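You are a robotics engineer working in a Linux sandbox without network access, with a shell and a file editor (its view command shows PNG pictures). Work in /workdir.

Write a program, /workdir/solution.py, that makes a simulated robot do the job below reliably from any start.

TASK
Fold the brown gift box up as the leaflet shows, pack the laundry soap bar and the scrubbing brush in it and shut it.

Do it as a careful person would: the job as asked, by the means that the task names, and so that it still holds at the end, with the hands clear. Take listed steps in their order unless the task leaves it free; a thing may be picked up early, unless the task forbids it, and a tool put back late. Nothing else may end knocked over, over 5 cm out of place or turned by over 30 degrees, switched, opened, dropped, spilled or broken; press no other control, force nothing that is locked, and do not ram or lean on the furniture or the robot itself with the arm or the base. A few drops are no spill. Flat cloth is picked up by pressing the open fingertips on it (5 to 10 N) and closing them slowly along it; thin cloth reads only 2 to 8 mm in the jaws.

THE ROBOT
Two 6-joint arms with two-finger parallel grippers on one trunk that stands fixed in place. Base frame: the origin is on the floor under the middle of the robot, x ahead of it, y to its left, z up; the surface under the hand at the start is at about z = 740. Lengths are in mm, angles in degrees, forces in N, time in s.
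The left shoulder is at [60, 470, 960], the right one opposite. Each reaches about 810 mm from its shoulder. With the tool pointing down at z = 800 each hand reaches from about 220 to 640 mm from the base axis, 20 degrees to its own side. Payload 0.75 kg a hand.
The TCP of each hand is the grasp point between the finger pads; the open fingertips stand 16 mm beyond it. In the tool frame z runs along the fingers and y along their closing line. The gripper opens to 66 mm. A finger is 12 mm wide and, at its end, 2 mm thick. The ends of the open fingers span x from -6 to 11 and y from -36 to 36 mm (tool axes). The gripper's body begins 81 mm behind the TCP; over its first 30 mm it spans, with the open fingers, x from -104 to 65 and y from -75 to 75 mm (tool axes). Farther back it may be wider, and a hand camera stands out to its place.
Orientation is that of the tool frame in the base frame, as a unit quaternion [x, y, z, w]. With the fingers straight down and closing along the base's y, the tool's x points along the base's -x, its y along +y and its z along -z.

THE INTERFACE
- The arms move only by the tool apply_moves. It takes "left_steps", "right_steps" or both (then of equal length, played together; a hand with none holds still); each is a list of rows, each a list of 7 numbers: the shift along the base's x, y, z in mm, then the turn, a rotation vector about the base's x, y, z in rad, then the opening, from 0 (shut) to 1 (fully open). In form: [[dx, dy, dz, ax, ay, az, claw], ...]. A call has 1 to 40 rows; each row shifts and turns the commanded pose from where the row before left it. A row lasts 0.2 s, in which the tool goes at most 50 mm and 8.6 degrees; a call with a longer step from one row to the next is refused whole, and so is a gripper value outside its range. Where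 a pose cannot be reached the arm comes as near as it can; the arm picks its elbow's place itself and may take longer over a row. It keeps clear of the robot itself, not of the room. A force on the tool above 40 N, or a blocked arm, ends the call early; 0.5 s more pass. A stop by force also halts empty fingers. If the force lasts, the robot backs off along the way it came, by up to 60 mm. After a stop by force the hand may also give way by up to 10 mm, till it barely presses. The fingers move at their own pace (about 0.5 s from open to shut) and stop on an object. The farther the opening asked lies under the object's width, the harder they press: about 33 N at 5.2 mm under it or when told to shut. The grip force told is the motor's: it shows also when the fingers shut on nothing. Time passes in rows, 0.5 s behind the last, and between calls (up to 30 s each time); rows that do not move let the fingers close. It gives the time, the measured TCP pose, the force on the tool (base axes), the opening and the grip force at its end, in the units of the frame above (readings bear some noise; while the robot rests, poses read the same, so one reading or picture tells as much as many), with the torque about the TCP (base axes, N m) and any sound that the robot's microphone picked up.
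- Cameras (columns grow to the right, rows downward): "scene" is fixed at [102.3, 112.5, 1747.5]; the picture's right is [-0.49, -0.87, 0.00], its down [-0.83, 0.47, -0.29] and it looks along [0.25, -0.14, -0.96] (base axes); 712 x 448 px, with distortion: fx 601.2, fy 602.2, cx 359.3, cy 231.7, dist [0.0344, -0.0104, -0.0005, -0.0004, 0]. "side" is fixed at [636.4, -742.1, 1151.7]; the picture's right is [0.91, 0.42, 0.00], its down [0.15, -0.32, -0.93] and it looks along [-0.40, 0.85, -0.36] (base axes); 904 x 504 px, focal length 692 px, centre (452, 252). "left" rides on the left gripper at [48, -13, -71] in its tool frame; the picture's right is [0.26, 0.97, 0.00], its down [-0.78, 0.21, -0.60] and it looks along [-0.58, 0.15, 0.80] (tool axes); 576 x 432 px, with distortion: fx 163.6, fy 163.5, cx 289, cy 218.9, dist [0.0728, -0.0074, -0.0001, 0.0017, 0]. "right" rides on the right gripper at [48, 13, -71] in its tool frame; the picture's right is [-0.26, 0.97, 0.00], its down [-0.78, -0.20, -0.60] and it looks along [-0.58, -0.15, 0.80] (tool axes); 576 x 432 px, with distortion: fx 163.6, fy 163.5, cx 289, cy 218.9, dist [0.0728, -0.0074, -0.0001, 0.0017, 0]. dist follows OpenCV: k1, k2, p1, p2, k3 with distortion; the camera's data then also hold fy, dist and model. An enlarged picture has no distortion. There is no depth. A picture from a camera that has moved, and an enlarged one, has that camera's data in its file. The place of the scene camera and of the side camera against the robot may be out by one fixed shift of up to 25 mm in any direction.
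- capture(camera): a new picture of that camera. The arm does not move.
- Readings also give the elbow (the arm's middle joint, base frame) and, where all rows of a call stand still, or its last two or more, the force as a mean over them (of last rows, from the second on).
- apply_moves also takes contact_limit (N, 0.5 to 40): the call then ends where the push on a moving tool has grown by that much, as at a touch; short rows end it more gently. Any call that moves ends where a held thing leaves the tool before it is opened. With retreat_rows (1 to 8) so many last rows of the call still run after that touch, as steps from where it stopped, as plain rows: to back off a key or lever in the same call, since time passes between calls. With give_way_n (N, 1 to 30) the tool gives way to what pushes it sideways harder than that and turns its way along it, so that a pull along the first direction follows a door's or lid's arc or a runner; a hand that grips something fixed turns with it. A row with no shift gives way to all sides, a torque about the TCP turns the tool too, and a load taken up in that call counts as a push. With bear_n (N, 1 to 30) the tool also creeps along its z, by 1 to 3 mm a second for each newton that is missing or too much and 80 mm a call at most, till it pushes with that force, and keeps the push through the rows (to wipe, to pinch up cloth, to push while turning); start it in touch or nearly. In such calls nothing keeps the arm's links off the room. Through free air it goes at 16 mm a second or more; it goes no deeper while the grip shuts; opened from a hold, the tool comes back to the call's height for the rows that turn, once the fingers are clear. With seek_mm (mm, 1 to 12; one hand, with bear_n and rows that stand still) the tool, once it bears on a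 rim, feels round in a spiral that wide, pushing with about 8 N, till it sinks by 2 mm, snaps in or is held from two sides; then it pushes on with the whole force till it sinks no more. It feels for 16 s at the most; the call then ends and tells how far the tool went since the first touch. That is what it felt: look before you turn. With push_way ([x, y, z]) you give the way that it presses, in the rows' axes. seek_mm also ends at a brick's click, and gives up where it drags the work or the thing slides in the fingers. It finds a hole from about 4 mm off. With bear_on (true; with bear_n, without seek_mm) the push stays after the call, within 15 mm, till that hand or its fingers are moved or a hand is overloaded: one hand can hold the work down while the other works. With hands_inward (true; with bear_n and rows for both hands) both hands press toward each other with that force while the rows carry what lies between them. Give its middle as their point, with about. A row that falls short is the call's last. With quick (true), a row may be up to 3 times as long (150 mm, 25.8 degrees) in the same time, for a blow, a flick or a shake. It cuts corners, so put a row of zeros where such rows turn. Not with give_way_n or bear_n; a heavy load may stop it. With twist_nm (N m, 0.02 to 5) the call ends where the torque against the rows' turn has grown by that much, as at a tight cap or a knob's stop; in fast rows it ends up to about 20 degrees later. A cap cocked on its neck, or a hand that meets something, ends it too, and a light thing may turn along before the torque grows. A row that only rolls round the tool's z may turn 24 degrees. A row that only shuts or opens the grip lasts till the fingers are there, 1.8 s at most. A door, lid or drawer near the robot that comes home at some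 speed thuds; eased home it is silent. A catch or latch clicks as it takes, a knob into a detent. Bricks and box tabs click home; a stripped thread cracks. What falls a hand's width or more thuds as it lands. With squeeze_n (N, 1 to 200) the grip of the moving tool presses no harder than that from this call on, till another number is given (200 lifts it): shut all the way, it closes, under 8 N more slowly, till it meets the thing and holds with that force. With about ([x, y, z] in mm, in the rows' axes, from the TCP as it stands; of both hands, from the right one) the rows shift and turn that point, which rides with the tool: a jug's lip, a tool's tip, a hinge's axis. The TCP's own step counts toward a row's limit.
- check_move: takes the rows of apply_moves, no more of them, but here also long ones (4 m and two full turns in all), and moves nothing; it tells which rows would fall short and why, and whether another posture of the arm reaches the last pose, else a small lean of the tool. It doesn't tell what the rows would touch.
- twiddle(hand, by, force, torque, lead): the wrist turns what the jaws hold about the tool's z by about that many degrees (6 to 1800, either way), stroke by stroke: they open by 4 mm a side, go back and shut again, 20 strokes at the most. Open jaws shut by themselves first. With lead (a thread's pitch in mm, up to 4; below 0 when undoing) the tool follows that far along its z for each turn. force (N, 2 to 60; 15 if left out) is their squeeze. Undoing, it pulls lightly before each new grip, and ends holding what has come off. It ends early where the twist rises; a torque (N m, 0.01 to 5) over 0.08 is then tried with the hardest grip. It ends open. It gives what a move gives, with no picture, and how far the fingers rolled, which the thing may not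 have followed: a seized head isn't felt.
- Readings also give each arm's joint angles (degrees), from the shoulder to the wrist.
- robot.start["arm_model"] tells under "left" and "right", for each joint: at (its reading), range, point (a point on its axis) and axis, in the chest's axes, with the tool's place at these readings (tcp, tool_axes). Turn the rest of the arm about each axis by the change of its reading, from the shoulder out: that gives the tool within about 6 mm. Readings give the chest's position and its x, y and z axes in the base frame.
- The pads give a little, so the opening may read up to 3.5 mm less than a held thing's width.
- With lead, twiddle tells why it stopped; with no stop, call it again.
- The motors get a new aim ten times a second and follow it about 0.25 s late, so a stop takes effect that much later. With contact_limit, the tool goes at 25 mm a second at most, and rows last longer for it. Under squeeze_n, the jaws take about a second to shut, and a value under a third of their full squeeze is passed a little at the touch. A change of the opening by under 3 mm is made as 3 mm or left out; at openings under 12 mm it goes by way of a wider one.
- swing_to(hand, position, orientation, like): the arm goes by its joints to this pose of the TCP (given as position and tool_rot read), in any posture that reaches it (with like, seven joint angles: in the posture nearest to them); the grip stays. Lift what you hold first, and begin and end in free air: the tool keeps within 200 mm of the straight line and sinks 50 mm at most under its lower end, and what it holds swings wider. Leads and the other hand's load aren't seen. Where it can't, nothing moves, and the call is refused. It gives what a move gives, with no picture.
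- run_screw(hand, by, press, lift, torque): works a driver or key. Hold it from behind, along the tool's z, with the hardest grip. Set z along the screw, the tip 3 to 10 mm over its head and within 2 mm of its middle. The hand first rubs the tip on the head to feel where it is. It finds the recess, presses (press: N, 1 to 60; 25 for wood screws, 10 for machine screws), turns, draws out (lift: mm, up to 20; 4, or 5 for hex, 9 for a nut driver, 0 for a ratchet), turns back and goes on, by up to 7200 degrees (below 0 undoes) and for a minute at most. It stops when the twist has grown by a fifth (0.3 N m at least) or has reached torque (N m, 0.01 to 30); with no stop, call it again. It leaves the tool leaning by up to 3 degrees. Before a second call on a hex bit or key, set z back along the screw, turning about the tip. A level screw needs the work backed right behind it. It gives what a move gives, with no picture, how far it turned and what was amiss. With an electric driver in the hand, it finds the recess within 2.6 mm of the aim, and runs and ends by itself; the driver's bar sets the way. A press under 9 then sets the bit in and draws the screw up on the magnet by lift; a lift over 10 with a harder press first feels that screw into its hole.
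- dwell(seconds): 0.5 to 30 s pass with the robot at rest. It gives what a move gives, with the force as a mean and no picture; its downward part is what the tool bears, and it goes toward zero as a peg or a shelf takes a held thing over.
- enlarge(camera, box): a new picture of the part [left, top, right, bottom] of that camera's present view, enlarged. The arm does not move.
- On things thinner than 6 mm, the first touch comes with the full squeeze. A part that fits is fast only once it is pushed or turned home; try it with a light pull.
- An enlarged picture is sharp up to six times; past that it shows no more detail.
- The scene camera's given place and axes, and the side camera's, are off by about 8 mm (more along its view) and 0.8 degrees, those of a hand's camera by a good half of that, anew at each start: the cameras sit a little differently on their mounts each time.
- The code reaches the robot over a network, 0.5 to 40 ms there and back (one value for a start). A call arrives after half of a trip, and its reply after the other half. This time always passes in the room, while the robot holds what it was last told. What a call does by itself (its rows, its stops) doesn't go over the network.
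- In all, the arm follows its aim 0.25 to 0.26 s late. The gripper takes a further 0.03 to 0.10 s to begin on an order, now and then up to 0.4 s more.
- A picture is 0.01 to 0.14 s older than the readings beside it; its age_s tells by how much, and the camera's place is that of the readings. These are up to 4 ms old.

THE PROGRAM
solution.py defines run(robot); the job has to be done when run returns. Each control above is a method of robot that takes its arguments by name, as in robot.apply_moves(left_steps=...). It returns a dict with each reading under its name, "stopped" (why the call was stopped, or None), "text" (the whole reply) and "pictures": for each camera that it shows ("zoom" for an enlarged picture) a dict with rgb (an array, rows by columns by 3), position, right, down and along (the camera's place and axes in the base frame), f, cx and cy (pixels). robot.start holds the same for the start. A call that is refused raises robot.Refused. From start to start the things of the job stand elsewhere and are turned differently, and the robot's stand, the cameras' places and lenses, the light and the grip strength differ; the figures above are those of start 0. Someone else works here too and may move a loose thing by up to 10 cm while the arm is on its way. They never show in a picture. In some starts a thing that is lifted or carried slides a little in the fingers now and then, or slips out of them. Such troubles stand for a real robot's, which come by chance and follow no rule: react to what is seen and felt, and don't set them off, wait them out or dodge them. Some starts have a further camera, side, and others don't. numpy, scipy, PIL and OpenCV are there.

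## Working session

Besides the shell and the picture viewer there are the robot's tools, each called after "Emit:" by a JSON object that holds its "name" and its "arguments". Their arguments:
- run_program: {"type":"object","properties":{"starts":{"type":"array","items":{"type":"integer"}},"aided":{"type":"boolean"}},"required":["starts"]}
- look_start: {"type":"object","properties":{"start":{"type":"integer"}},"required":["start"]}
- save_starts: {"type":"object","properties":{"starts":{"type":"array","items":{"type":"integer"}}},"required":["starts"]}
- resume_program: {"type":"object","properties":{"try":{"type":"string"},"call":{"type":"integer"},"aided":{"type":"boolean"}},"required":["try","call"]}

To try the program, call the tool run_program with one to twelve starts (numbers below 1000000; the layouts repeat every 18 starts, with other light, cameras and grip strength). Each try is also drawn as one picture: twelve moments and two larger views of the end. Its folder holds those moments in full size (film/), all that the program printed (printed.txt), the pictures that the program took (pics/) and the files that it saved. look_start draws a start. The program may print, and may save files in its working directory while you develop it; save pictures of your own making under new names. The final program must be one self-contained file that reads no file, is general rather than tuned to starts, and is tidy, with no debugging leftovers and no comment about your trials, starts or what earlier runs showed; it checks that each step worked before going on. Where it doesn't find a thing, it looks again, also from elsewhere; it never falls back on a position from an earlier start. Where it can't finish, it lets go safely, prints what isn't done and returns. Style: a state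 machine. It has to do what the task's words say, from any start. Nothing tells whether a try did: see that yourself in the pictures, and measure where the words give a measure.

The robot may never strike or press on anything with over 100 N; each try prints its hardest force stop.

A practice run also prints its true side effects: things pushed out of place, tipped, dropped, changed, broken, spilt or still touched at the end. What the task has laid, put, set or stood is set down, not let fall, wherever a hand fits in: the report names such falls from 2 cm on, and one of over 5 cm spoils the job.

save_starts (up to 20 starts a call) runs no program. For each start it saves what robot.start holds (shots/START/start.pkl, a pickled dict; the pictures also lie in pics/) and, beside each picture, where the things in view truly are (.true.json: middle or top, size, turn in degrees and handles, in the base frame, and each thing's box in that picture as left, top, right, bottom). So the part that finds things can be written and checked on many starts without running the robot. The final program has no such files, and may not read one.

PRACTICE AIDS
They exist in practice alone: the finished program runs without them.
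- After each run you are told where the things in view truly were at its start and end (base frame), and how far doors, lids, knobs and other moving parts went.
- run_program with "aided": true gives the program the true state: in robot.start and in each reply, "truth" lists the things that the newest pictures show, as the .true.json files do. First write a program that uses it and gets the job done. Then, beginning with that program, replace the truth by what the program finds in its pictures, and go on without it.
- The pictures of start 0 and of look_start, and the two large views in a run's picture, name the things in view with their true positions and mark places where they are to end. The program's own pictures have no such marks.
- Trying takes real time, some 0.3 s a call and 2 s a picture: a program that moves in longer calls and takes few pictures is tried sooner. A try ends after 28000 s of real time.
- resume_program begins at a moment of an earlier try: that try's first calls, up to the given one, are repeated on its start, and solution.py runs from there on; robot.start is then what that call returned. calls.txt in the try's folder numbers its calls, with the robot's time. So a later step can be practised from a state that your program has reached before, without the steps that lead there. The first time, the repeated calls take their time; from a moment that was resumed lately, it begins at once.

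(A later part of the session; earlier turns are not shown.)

View /workdir/pics/m0.png

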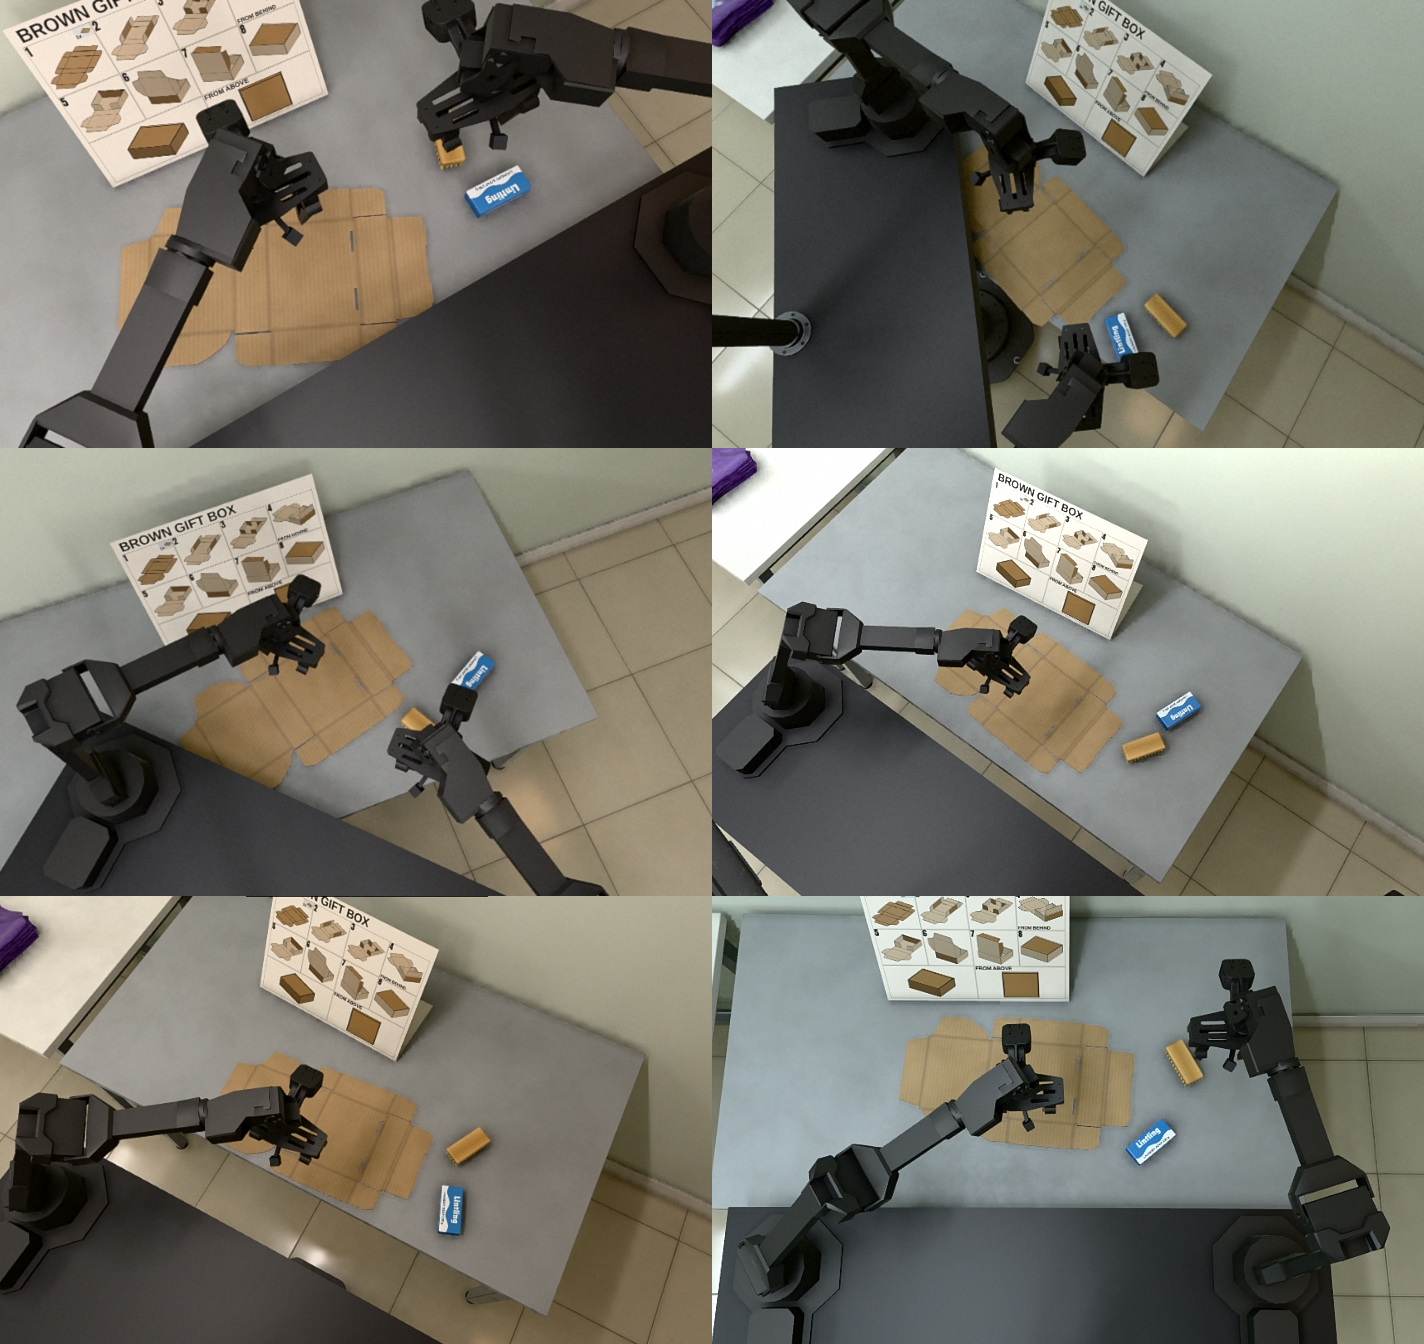

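View /workdir/pics/m1.png

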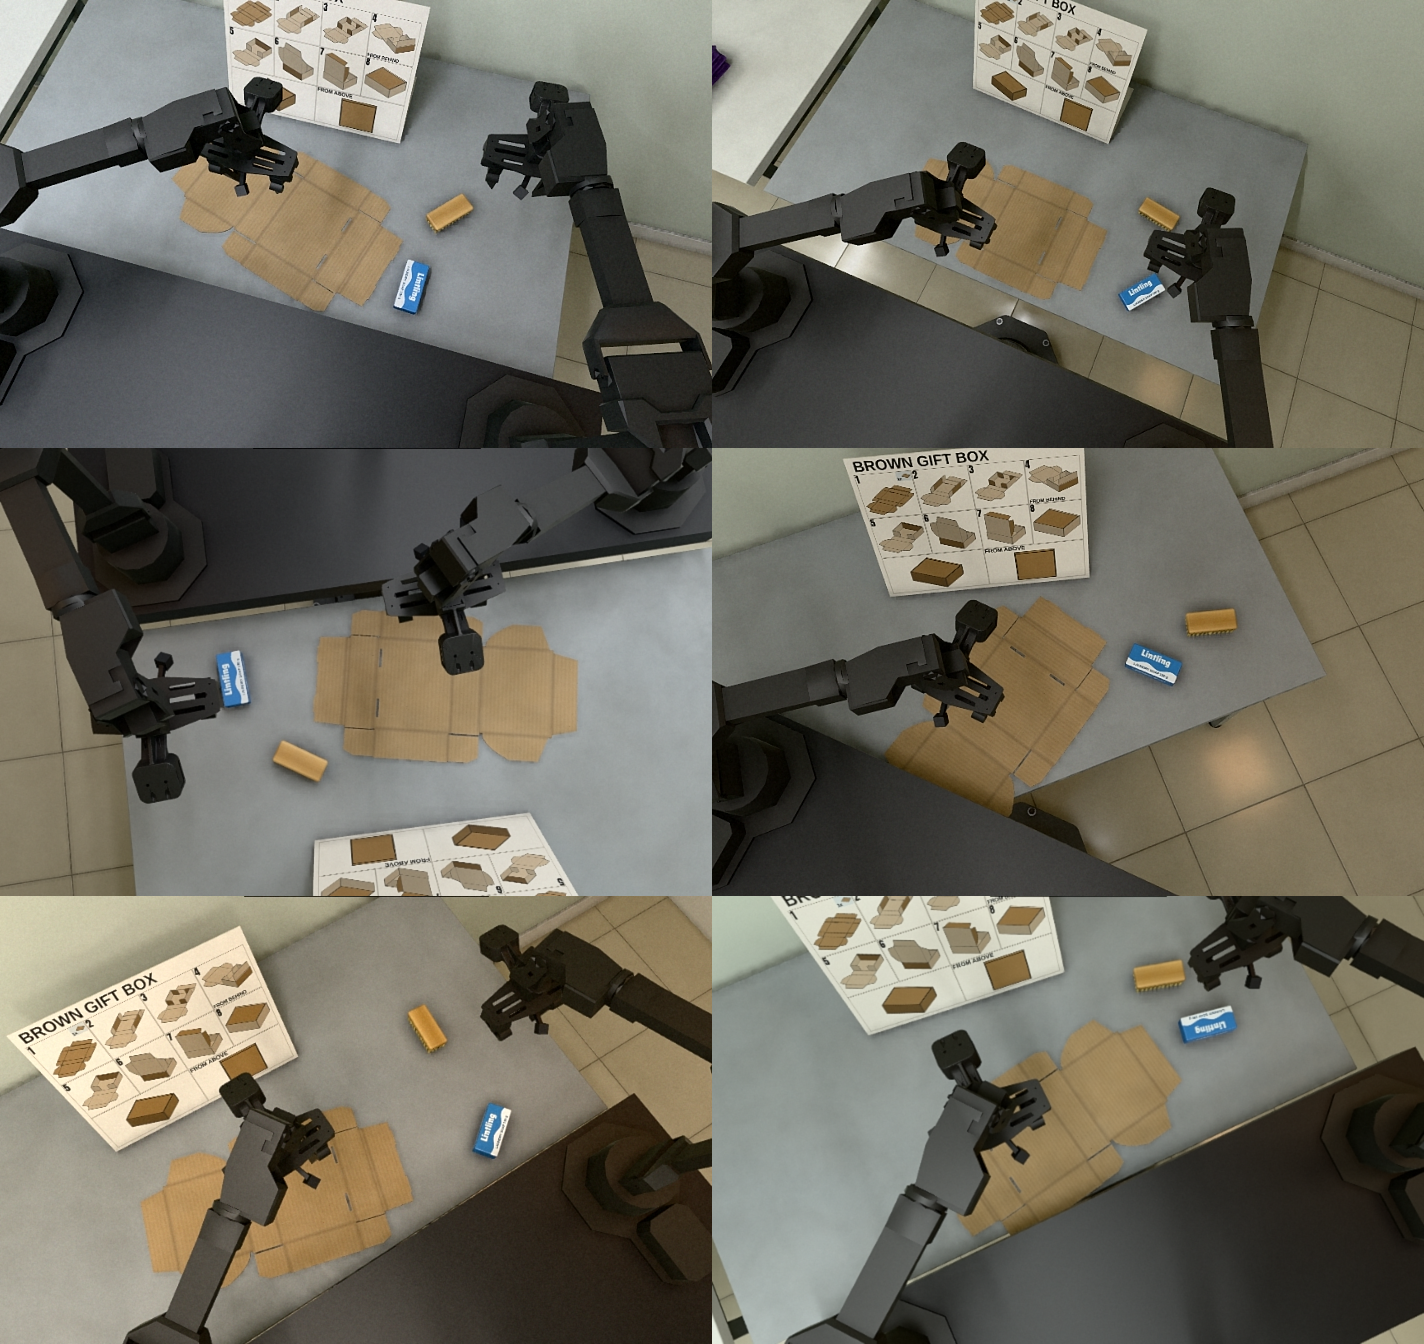

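View /workdir/pics/m2.png

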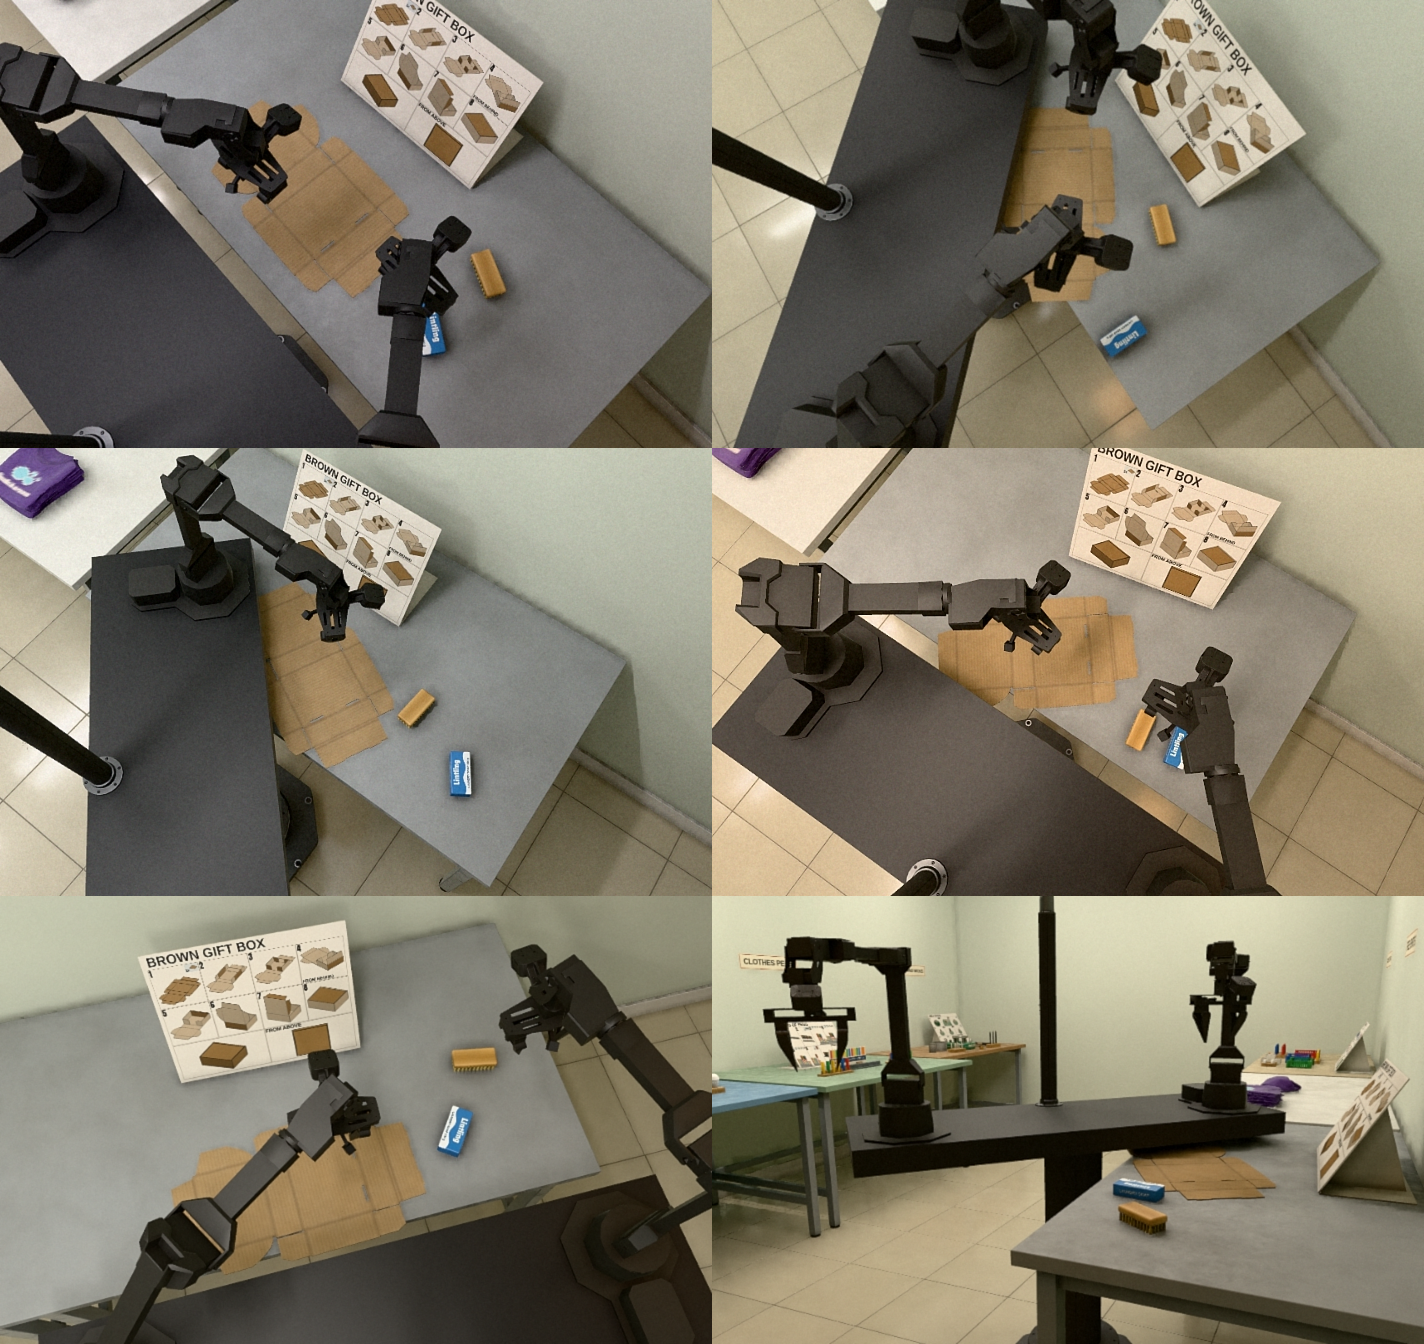

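```bash
cd /workdir; cat > solution.py <<'EOF'
import numpy as np, json
def run(robot):
    print(json.dumps(robot.start.get('truth')))
    for box in ([0,380,280,448],):
        pass
    r=robot.enlarge(camera='scene',box=[0,120,310,270])
    r=robot.enlarge(camera='scene',box=[10,110,130,200])
    r=robot.enlarge(camera='scene',box=[100,70,220,160])
    r=robot.enlarge(camera='scene',box=[170,30,290,120])
    r=robot.enlarge(camera='scene',box=[50,160,170,250])
    r=robot.enlarge(camera='scene',box=[130,120,250,210])
    r=robot.enlarge(camera='scene',box=[190,80,310,170])
    print(r['text'])
    print({k:(v if k!='rgb' else v.shape) for k,v in r['pictures']['zoom'].items()})
    rows=[[0,40,0,0,0,0,1]]*10
    r=robot.apply_moves(left_steps=rows)
    print(r['text']); print(r.keys(), r['pictures'].keys())
    r=robot.enlarge(camera='scene',box=[130,170,430,420])
EOF
```

```text
(no output)
```

Emit:
{"name": "run_program", "arguments": {"starts": [10], "aided": true}}

```text
start 10: the program ran to its end; ended at 3 s after 9 calls; force stops 0; side effects: none; picture: runs/002_start10/film.png
truly, at the start (base frame, mm): brown gift box middle [368.0, 22.0, 741.0], turned -15.0 degrees; laundry soap bar middle [268.0, -358.0, 754.0], turned -53.0 degrees; brown gift box inside top [368.0, 24.0, 743.0], turned -15.0 degrees; scrubbing brush middle [529.0, -373.0, 755.0], turned 176.0 degrees; brown gift box left side middle [252.0, 53.0, 741.0], turned to 0.0 degrees (shut 90.0, open 0.0); brown gift box back wall middle [395.0, 124.0, 741.0], turned to -0.0 degrees (shut 90.0, open 0.0); brown gift box front wall middle [341.0, -80.0, 741.0], turned to -0.0 degrees (shut 90.0, open 0.0); brown gift box right side middle [484.0, -9.0, 741.0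], turned to -0.0 degrees (shut 90.0, open 0.0); brown gift box left back ear middle [279.0, 152.0, 741.0], turned to 0.0 degrees (shut 90.0, open 0.0); brown gift box wall top middle [332.0, -110.0, 741.0], turned to -0.0 degrees (shut 90.0, open 0.0); brown gift box left front ear middle [225.0, -46.0, 741.0], turned to -0.0 degrees (shut 90.0, open 0.0); brown gift box right back ear middle [511.0, 90.0, 741.0], turned to 0.0 degrees (shut 90.0, open 0.0); brown gift box inner wall middle [324.0, -141.0, 741.0], turned to -0.0 degrees (shut 90.0, open 0.0); brown gift box right front ear middle [457.0, -108.0, 741.0], turned to -0.0 degrees (shut 90.0, open 0.0); brown gift box lid middle [421.0, 220.0, 741.0], turned to 0.0 degrees (shut 90.0, open 0.0); brown gift box left lid wing middle [317.0, 252.0, 741.0], turned to 0.0 degrees (shut 90.0, open 0.0)
truly, at the end (base frame, mm): brown gift box middle [368.0, 22.0, 741.0], turned -15.0 degrees; laundry soap bar middle [268.0, -358.0, 754.0], turned -53.0 degrees; brown gift box inside top [368.0, 24.0, 743.0], turned -15.0 degrees; scrubbing brush middle [529.0, -373.0, 755.0], turned 176.0 degrees; brown gift box lid flap middle [446.0, 312.0, 741.0], turned to 0.0 degrees (shut 90.0, open 0.0); brown gift box left lid wing middle [317.0, 252.0, 741.0], turned to 0.0 degrees (shut 90.0, open 0.0); brown gift box lid middle [421.0, 220.0, 741.0], turned to 0.0 degrees (shut 90.0, open 0.0); brown gift box inner wall middle [324.0, -141.0, 741.0], turned to -0.0 degrees (shut 90.0, open 0.0); brown gift box wall top middle [332.0, -110.0, 741.0], turned to -0.0 degrees (shut 90.0, open 0.0); brown gift box right front ear middle [457.0, -108.0, 741.0], turned to -0.0 degrees (shut 90.0, open 0.0); brown gift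 box left back ear middle [279.0, 152.0, 741.0], turned to 0.0 degrees (shut 90.0, open 0.0); brown gift box right lid wing middle [527.0, 195.0, 741.0], turned to 0.0 degrees (shut 90.0, open 0.0); brown gift box front wall middle [341.0, -80.0, 741.0], turned to -0.0 degrees (shut 90.0, open 0.0); brown gift box back wall middle [395.0, 124.0, 741.0], turned to -0.0 degrees (shut 90.0, open 0.0)
truly, parts that move: brown gift box left side turns from 90 (shut) to 0 (open) degrees: 0 at the start, 0 to 0 on the way, 0 at the end; brown gift box back wall turns from 90 (shut) to 0 (open) degrees: -0 at the start, -0 to -0 on the way, -0 at the end; brown gift box front wall turns from 90 (shut) to 0 (open) degrees: -0 at the start, -0 to -0 on the way, -0 at the end; brown gift box right side turns from 90 (shut) to 0 (open) degrees: -0 at the start, -0 to -0 on the way, -0 at the end; brown gift box left back ear turns from 90 (shut) to 0 (open) degrees: 0 at the start, 0 to 0 on the way, 0 at the end; brown gift box wall top turns from 90 (shut) to 0 (open) degrees: -0 at the start, -0 to -0 on the way, -0 at the end; brown gift box left front ear turns from 90 (shut) to 0 (open) degrees: -0 at the start, -0 to -0 on the way, -0 at the end; brown gift box right back ear turns from 90 (shut) to 0 (open) degrees: 0 at the start, 0 to 0 on the way, 0 at the end
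.0, 90.0, 741.0], "handles": [[512.0, 113.0, 741.0]], "moves": "turns", "axis": [0.97, -0.26, 0.0], "pivot": [504.0, 61.0, 741.0], "now": 0.0, "shut_open": [90.0, 0.0]}, {"name": "brown gift box inner wall", "centre": [324.0, -141.0, 741.0], "handles": [[319.0, -160.0, 741.0]], "moves": "turns", "axis": [-0.97, 0.26, 0.0], "pivot": [331.0, -113.0, 741.0], "now": -0.0, "shut_open": [90.0, 0.0]}, {"name": "brown gift box right front ear", "centre": [457.0, -108.0, 741.0], "handles": [[447.0, -129.0, 741.0]], "moves": "turns", "axis": [-0.97, 0.26, 0.0], "pivot": [466.0, -80.0, 741.0], "now": -0.0, "shut_open": [90.0, 0.0]}, {"name": "brown gift box lid", "centre": [421.0, 220.0, 741.0], "moves": "turns", "axis": [0.97, -0.26, 0.0], "pivot": [403.0, 151.0, 741.0], "now": 0.0, "shut_open": [90.0, 0.0]}, {"name": "brown gift box left lid wing", "centre": [317.0, 252.0, 741.0], "handles": [[302.0, 270.0, 741.0]], "moves": "turns", "axis": [0.26, 0.97, 0.0], "pivot": [337.0, 243.0, 741.0], "now": 0.0, "shut_open": [90.0, 0.0]}]
5.01 times; it has an f, cx and cy of its own
{'position': array([ 161.9,   21.6, 1786.6]), 'right': array([-0.5249, -0.8512,  0.    ]), 'down': array([-0.8167,  0.5037, -0.2816]), 'along': array([ 0.2397, -0.1478, -0.9595]), 'f': 2607.8, 'cx': 901.4, 'cy': 755.9, 'age_s': 0.115, 'rgb': (449, 712, 3)}
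t: 2.8
left_position: [346.6, 430.9, 1033.1]
left_tool_rot: [0.002, 1.0, 0.002, -0.009]
left_force: [5.7, -0.3, 2.7]
left_moment: [0.02, 0.09, 0.02]
left_width: 65.9
left_grasp_force: 0.1
left_joint angles: [7.8, -12.2, 0.0, 108.5, -0.1, 84.8, 7.6]
left_elbow: [55.0, 471.0, 1266.1]
right_position: [375.1, -414.3, 985.3]
right_tool_rot: [-0.001, 1.0, -0.001, -0.008]
right_force: [-0.7, -0.5, -0.8]
right_moment: [-0.03, -0.18, 0.01]
right_width: 65.9
right_grasp_force: 0.0
right_joint angles: [10.0, -4.9, 0.0, 110.1, 0.1, 75.7, 9.8]
right_elbow: [93.1, -464.0, 1264.1]
left joints allow a turn about the tool's z of: [180.0, -160.0]
chest position: [0.1, 0.0, 960.0]
chest axes: [[1.0, 0.0, 0.0], [0.0, 1.0, 0.0], [0.0, 0.0, 1.0]]
dict_keys(['stopped', 'text', 't', 'left_position', 'left_tool_rot', 'left_force', 'left_moment', 'left_width', 'left_grasp_force', 'left_joint angles', 'left_elbow', 'right_position', 'right_tool_rot', 'right_force', 'right_moment', 'right_width', 'right_grasp_force', 'right_joint angles', 'right_elbow', "left joints allow a turn about the tool's z of", 'chest position', 'chest axes', 'truth', 'pictures']) dict_keys([])
```

```bash
cd /workdir; ls -R runs; cat runs/002_start10/calls.txt; python3 -c "
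from PIL import Image
import glob
fs=sorted(glob.glob('runs/002_start10/pics/*zoom*.png'))
print(fs)
ims=[Image.open(f) for f in fs]
print([i.size for i in ims])
M=Image.new('RGB',(712*2,540*3))
for k,i in enumerate(ims[1:7]): M.paste(i,((k%2)*712,(k//2)*540))
M.save('pics/a.png')
"
```

```text
runs:
002_start10

runs/002_start10:
calls.txt
film
film.png
pics
printed.txt
solution.py

runs/002_start10/film:
00_0s.png
01_0s.png
02_0s.png
03_0s.png
04_0s.png
05_0s.png
06_3s.png
07_3s.png
08_3s.png
09_3s.png
10_3s.png
11_3s.png

runs/002_start10/pics:
000_left.json
000_left.png
000_right.json
000_right.png
000_scene.json
000_scene.png
000_side.json
000_side.png
001_zoom.json
001_zoom.png
002_zoom.json
002_zoom.png
003_zoom.json
003_zoom.png
004_zoom.json
004_zoom.png
005_zoom.json
005_zoom.png
006_zoom.json
006_zoom.png
007_zoom.json
007_zoom.png
009_zoom.json
009_zoom.png
1 0.1 s enlarge
2 0.1 s enlarge
3 0.1 s enlarge
4 0.2 s enlarge
5 0.2 s enlarge
6 0.3 s enlarge
7 0.3 s enlarge
8 2.8 s apply_moves
9 2.9 s enlarge
['runs/002_start10/pics/001_zoom.png', 'runs/002_start10/pics/002_zoom.png', 'runs/002_start10/pics/003_zoom.png', 'runs/002_start10/pics/004_zoom.png', 'runs/002_start10/pics/005_zoom.png', 'runs/002_start10/pics/006_zoom.png', 'runs/002_start10/pics/007_zoom.png', 'runs/002_start10/pics/009_zoom.png']
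[(712, 449), (712, 449), (712, 449), (712, 449), (712, 449), (712, 449), (712, 449), (712, 449)]
```

View /workdir/pics/a.png

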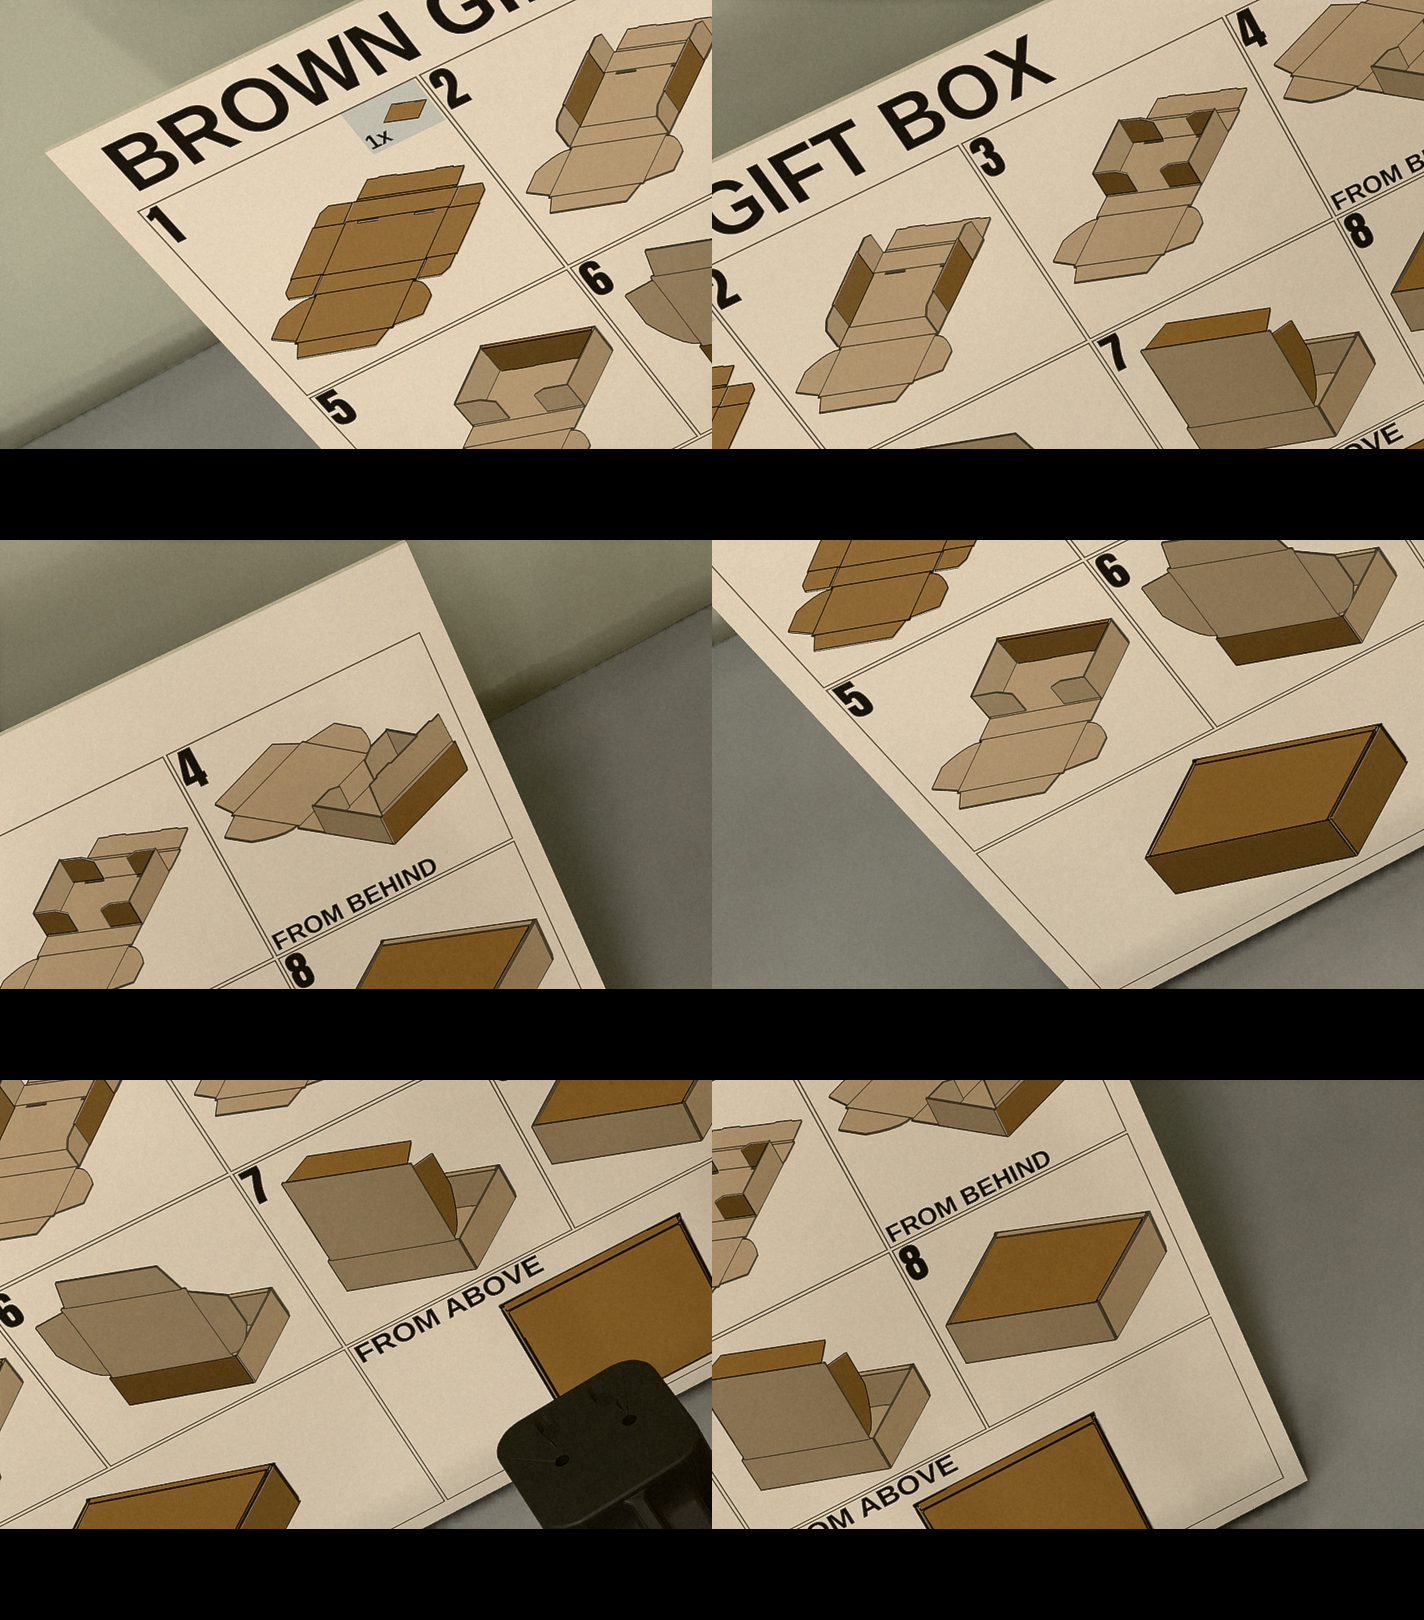

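View /workdir/runs/002_start10/pics/009_zoom.png

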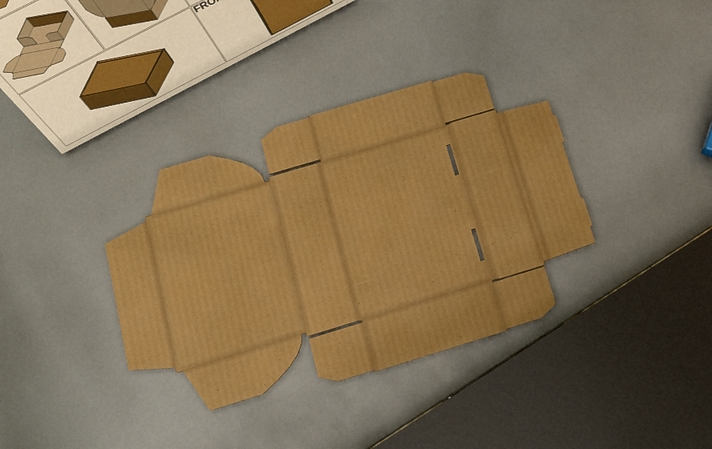

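View /workdir/runs/002_start10/film.png

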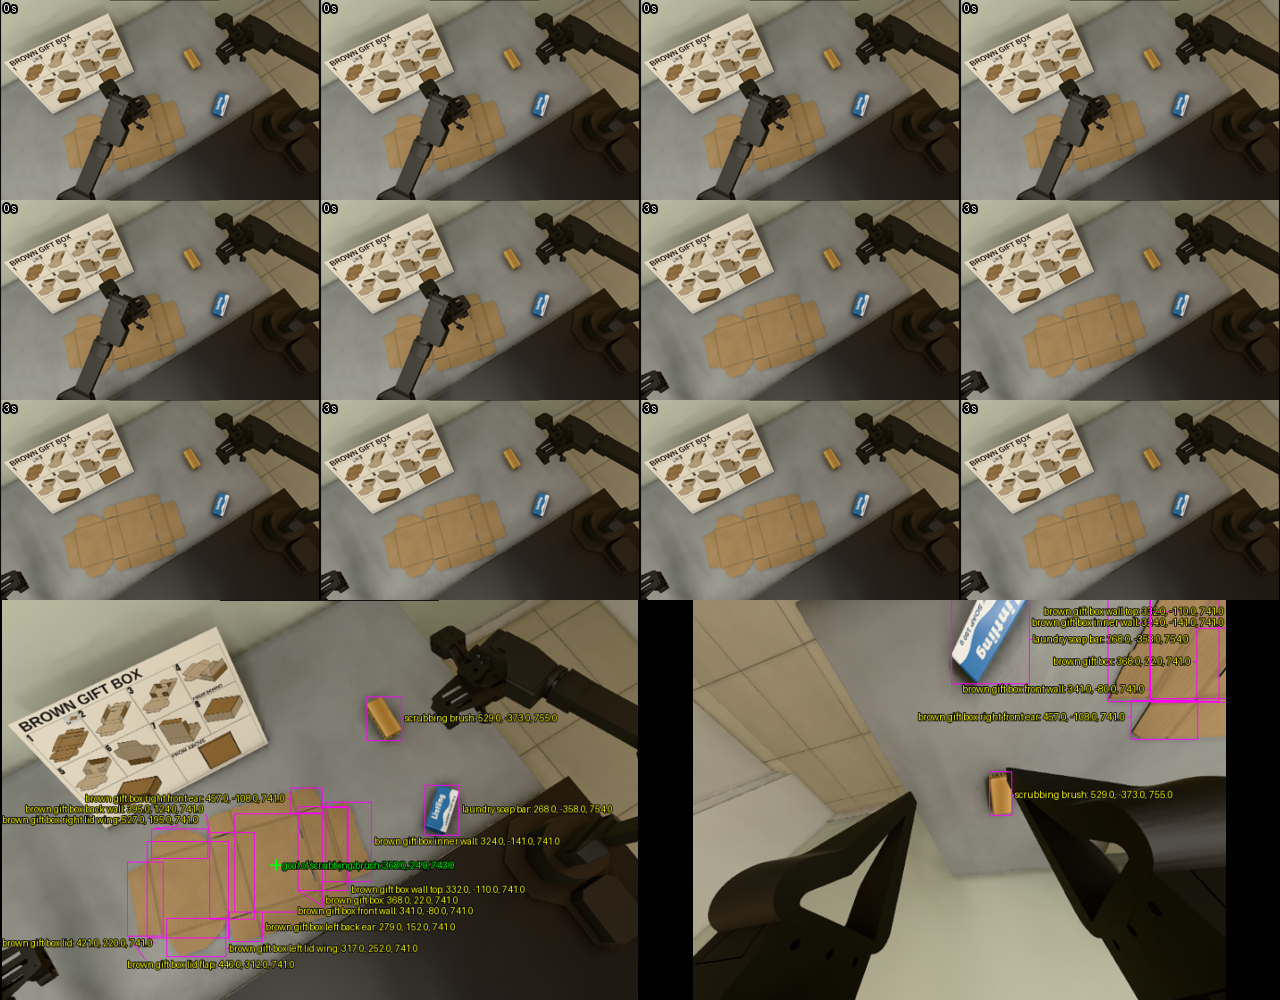

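```bash
cd /workdir
python3 -c "
import pickle,json,numpy as np,glob,collections
acc=collections.defaultdict(list)
for i in range(18):
    th={}
    for f in glob.glob(f'shots/{i}/pics/*.true.json'):
        for t in json.load(open(f))['things']: th[t['name']]=t
    b=th['brown gift box']; c=np.array(b['centre'][:2])
    # refine yaw from far panels
    a=np.radians(b['yaw'])
    if 'brown gift box lid' in th and 'brown gift box inner wall' in th:
        d=np.array(th['brown gift box lid']['centre'][:2])-np.array(th['brown gift box inner wall']['centre'][:2]); a=np.arctan2(d[1],d[0])-np.pi/2
    R=np.array([[np.cos(a),np.sin(a)],[-np.sin(a),np.cos(a)]])
    for n,t in th.items():
        if 'moves' in t:
            h=t.get('handles',[[np.nan]*3])[0]
            acc[n].append(np.r_[R@(np.array(t['centre'][:2])-c),R@(np.array(t['pivot'][:2])-c),R@np.array(t['axis'][:2]),R@(np.array(h[:2])-c)])
np.set_printoptions(precision=1,suppress=True,linewidth=200)
for n,v in acc.items(): print(n[15:].ljust(18),len(v),np.mean(v,0))
"; python3 -c "import numba" ; python3 -c "import cv2,scipy,numpy;print(cv2.__version__,scipy.__version__,numpy.__version__)"; python3 -c "import matplotlib"; which gcc g++ cc
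```

```text
back wall          18 [  0.  105.5   0.   76.8   1.    0.    nan   nan]
left side          18 [-120.3    0.2  -91.5    0.3   -0.     1.     nan    nan]
right side         17 [120.1  -0.   91.4   0.1   0.   -1.    nan   nan]
front wall         18 [  -0.  -105.1    0.   -76.4   -1.    -0.     nan    nan]
left back ear      18 [-120.1  102.7 -120.7   73.3    1.     0.  -108.7  125.5]
right back ear     17 [120.  102.8 120.8  73.3   1.    0.  115.7 125.2]
wall top           18 [  -0.1 -137.1   -0.1 -133.3   -1.    -0.     nan    nan]
left front ear     18 [-120.1 -102.5 -120.8  -73.1   -1.    -0.  -108.8 -125. ]
lid                18 [  0.  205.4   0.  133.8   1.    0.    nan   nan]
right front ear    14 [ 119.9 -102.4  120.7  -73.1   -1.    -0.   115.6 -125.1]
inner wall         15 [  -0.  -168.3   -0.2 -140.2   -1.    -0.    -0.2 -188.6]
left lid wing      16 [-108.7  208.8  -87.   205.5   -0.     1.  -127.9  222.7]
right lid wing     7 [108.8 208.9  87.2 205.5   0.   -1.  127.9 222.6]
lid flap           4 [  0.9 300.9   0.6 276.8   1.    0.    0.7 317.7]
4.12.0 1.16.1 2.3.5Traceback (most recent call last):
  File "<string>", line 1, in <module>
    import numba
ModuleNotFoundError: No module named 'numba'
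Traceback (most recent call last):
  File "<string>", line 1, in <module>
    import matplotlib
ModuleNotFoundError: No module named 'matplotlib'
which: no gcc in (/usr/local/sbin:/usr/local/bin:/usr/sbin:/usr/bin:/sbin:/bin)
which: no g++ in (/usr/local/sbin:/usr/local/bin:/usr/sbin:/usr/bin:/sbin:/bin)
which: no cc in (/usr/local/sbin:/usr/local/bin:/usr/sbin:/usr/bin:/sbin:/bin)
```

```bash
cd /workdir; python3 -c "
import pickle,numpy as np
from PIL import Image
ims=[pickle.load(open(f'shots/{i}/start.pkl','rb'))['pictures']['side']['rgb'] for i in range(18)]
M=Image.new('RGB',(480*3,268*6))
for j,a in enumerate(ims): M.paste(Image.fromarray(a).resize((480,268)),((j%3)*480,(j//3)*268))
M.save('pics/a.png')
for i in range(18):
    p=pickle.load(open(f'shots/{i}/start.pkl','rb'))['pictures']['side']; print(i,p['position'],p['along'],p['f'],p['rgb'].shape)
"
```

```text
0 [ 636.4 -742.1 1151.7] [-0.3964  0.8456 -0.3576] 692.4 (504, 904, 3)
1 [ 605.6 -712.1 1135.9] [-0.3003  0.8902 -0.3427] 692.4 (504, 904, 3)
2 [ 400.8 -664.2 1187.7] [ 0.0181  0.9244 -0.3809] 692.4 (504, 904, 3)
3 [-339.1  404.6 1212.9] [ 0.7747 -0.5073 -0.3774] 676.1 (504, 904, 3)
4 [ 300.3  816.4 1126.4] [ 0.2956 -0.8906 -0.3455] 655.1 (504, 904, 3)
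5 [ 198.7  774.1 1159.4] [ 0.3426 -0.8688 -0.3576] 692.4 (504, 904, 3)
6 [  87.9 -792.6 1114.5] [ 0.3899  0.8743 -0.2891] 692.4 (504, 904, 3)
7 [ 299.2 1171.3 1097.6] [ 0.1839 -0.9624 -0.2001] 692.4 (504, 904, 3)
8 [ 173.4  761.5 1205.1] [ 0.302  -0.8559 -0.4197] 665.3 (504, 904, 3)
9 [1217.5 -547.2 1277.6] [-0.8397  0.3298 -0.4315] 625.8 (504, 904, 3)
10 [ 111.   815.2 1081. ] [ 0.3083 -0.9101 -0.2769] 692.4 (504, 904, 3)
11 [ 345.8  775.9 1176.7] [ 0.0448 -0.9077 -0.4172] 614.5 (504, 904, 3)
12 [ 134.3  813.3 1155.6] [ 0.3659 -0.8451 -0.3897] 639.9 (504, 904, 3)
13 [ 290.6 -742.8 1083.7] [ 0.0639  0.9611 -0.2688] 692.4 (504, 904, 3)
14 [ 650.6 -954.9 1240.8] [-0.3227  0.8738 -0.3639] 692.4 (504, 904, 3)
15 [ 342.8 -840.6 1242.6] [ 0.0203  0.8737 -0.486 ] 692.4 (504, 904, 3)
16 [ 120.7 1127.5 1112.8] [ 0.299  -0.9274 -0.2248] 692.4 (504, 904, 3)
17 [ 666.3 -965.8 1283.4] [-0.3551  0.8607 -0.3647] 692.4 (504, 904, 3)
```

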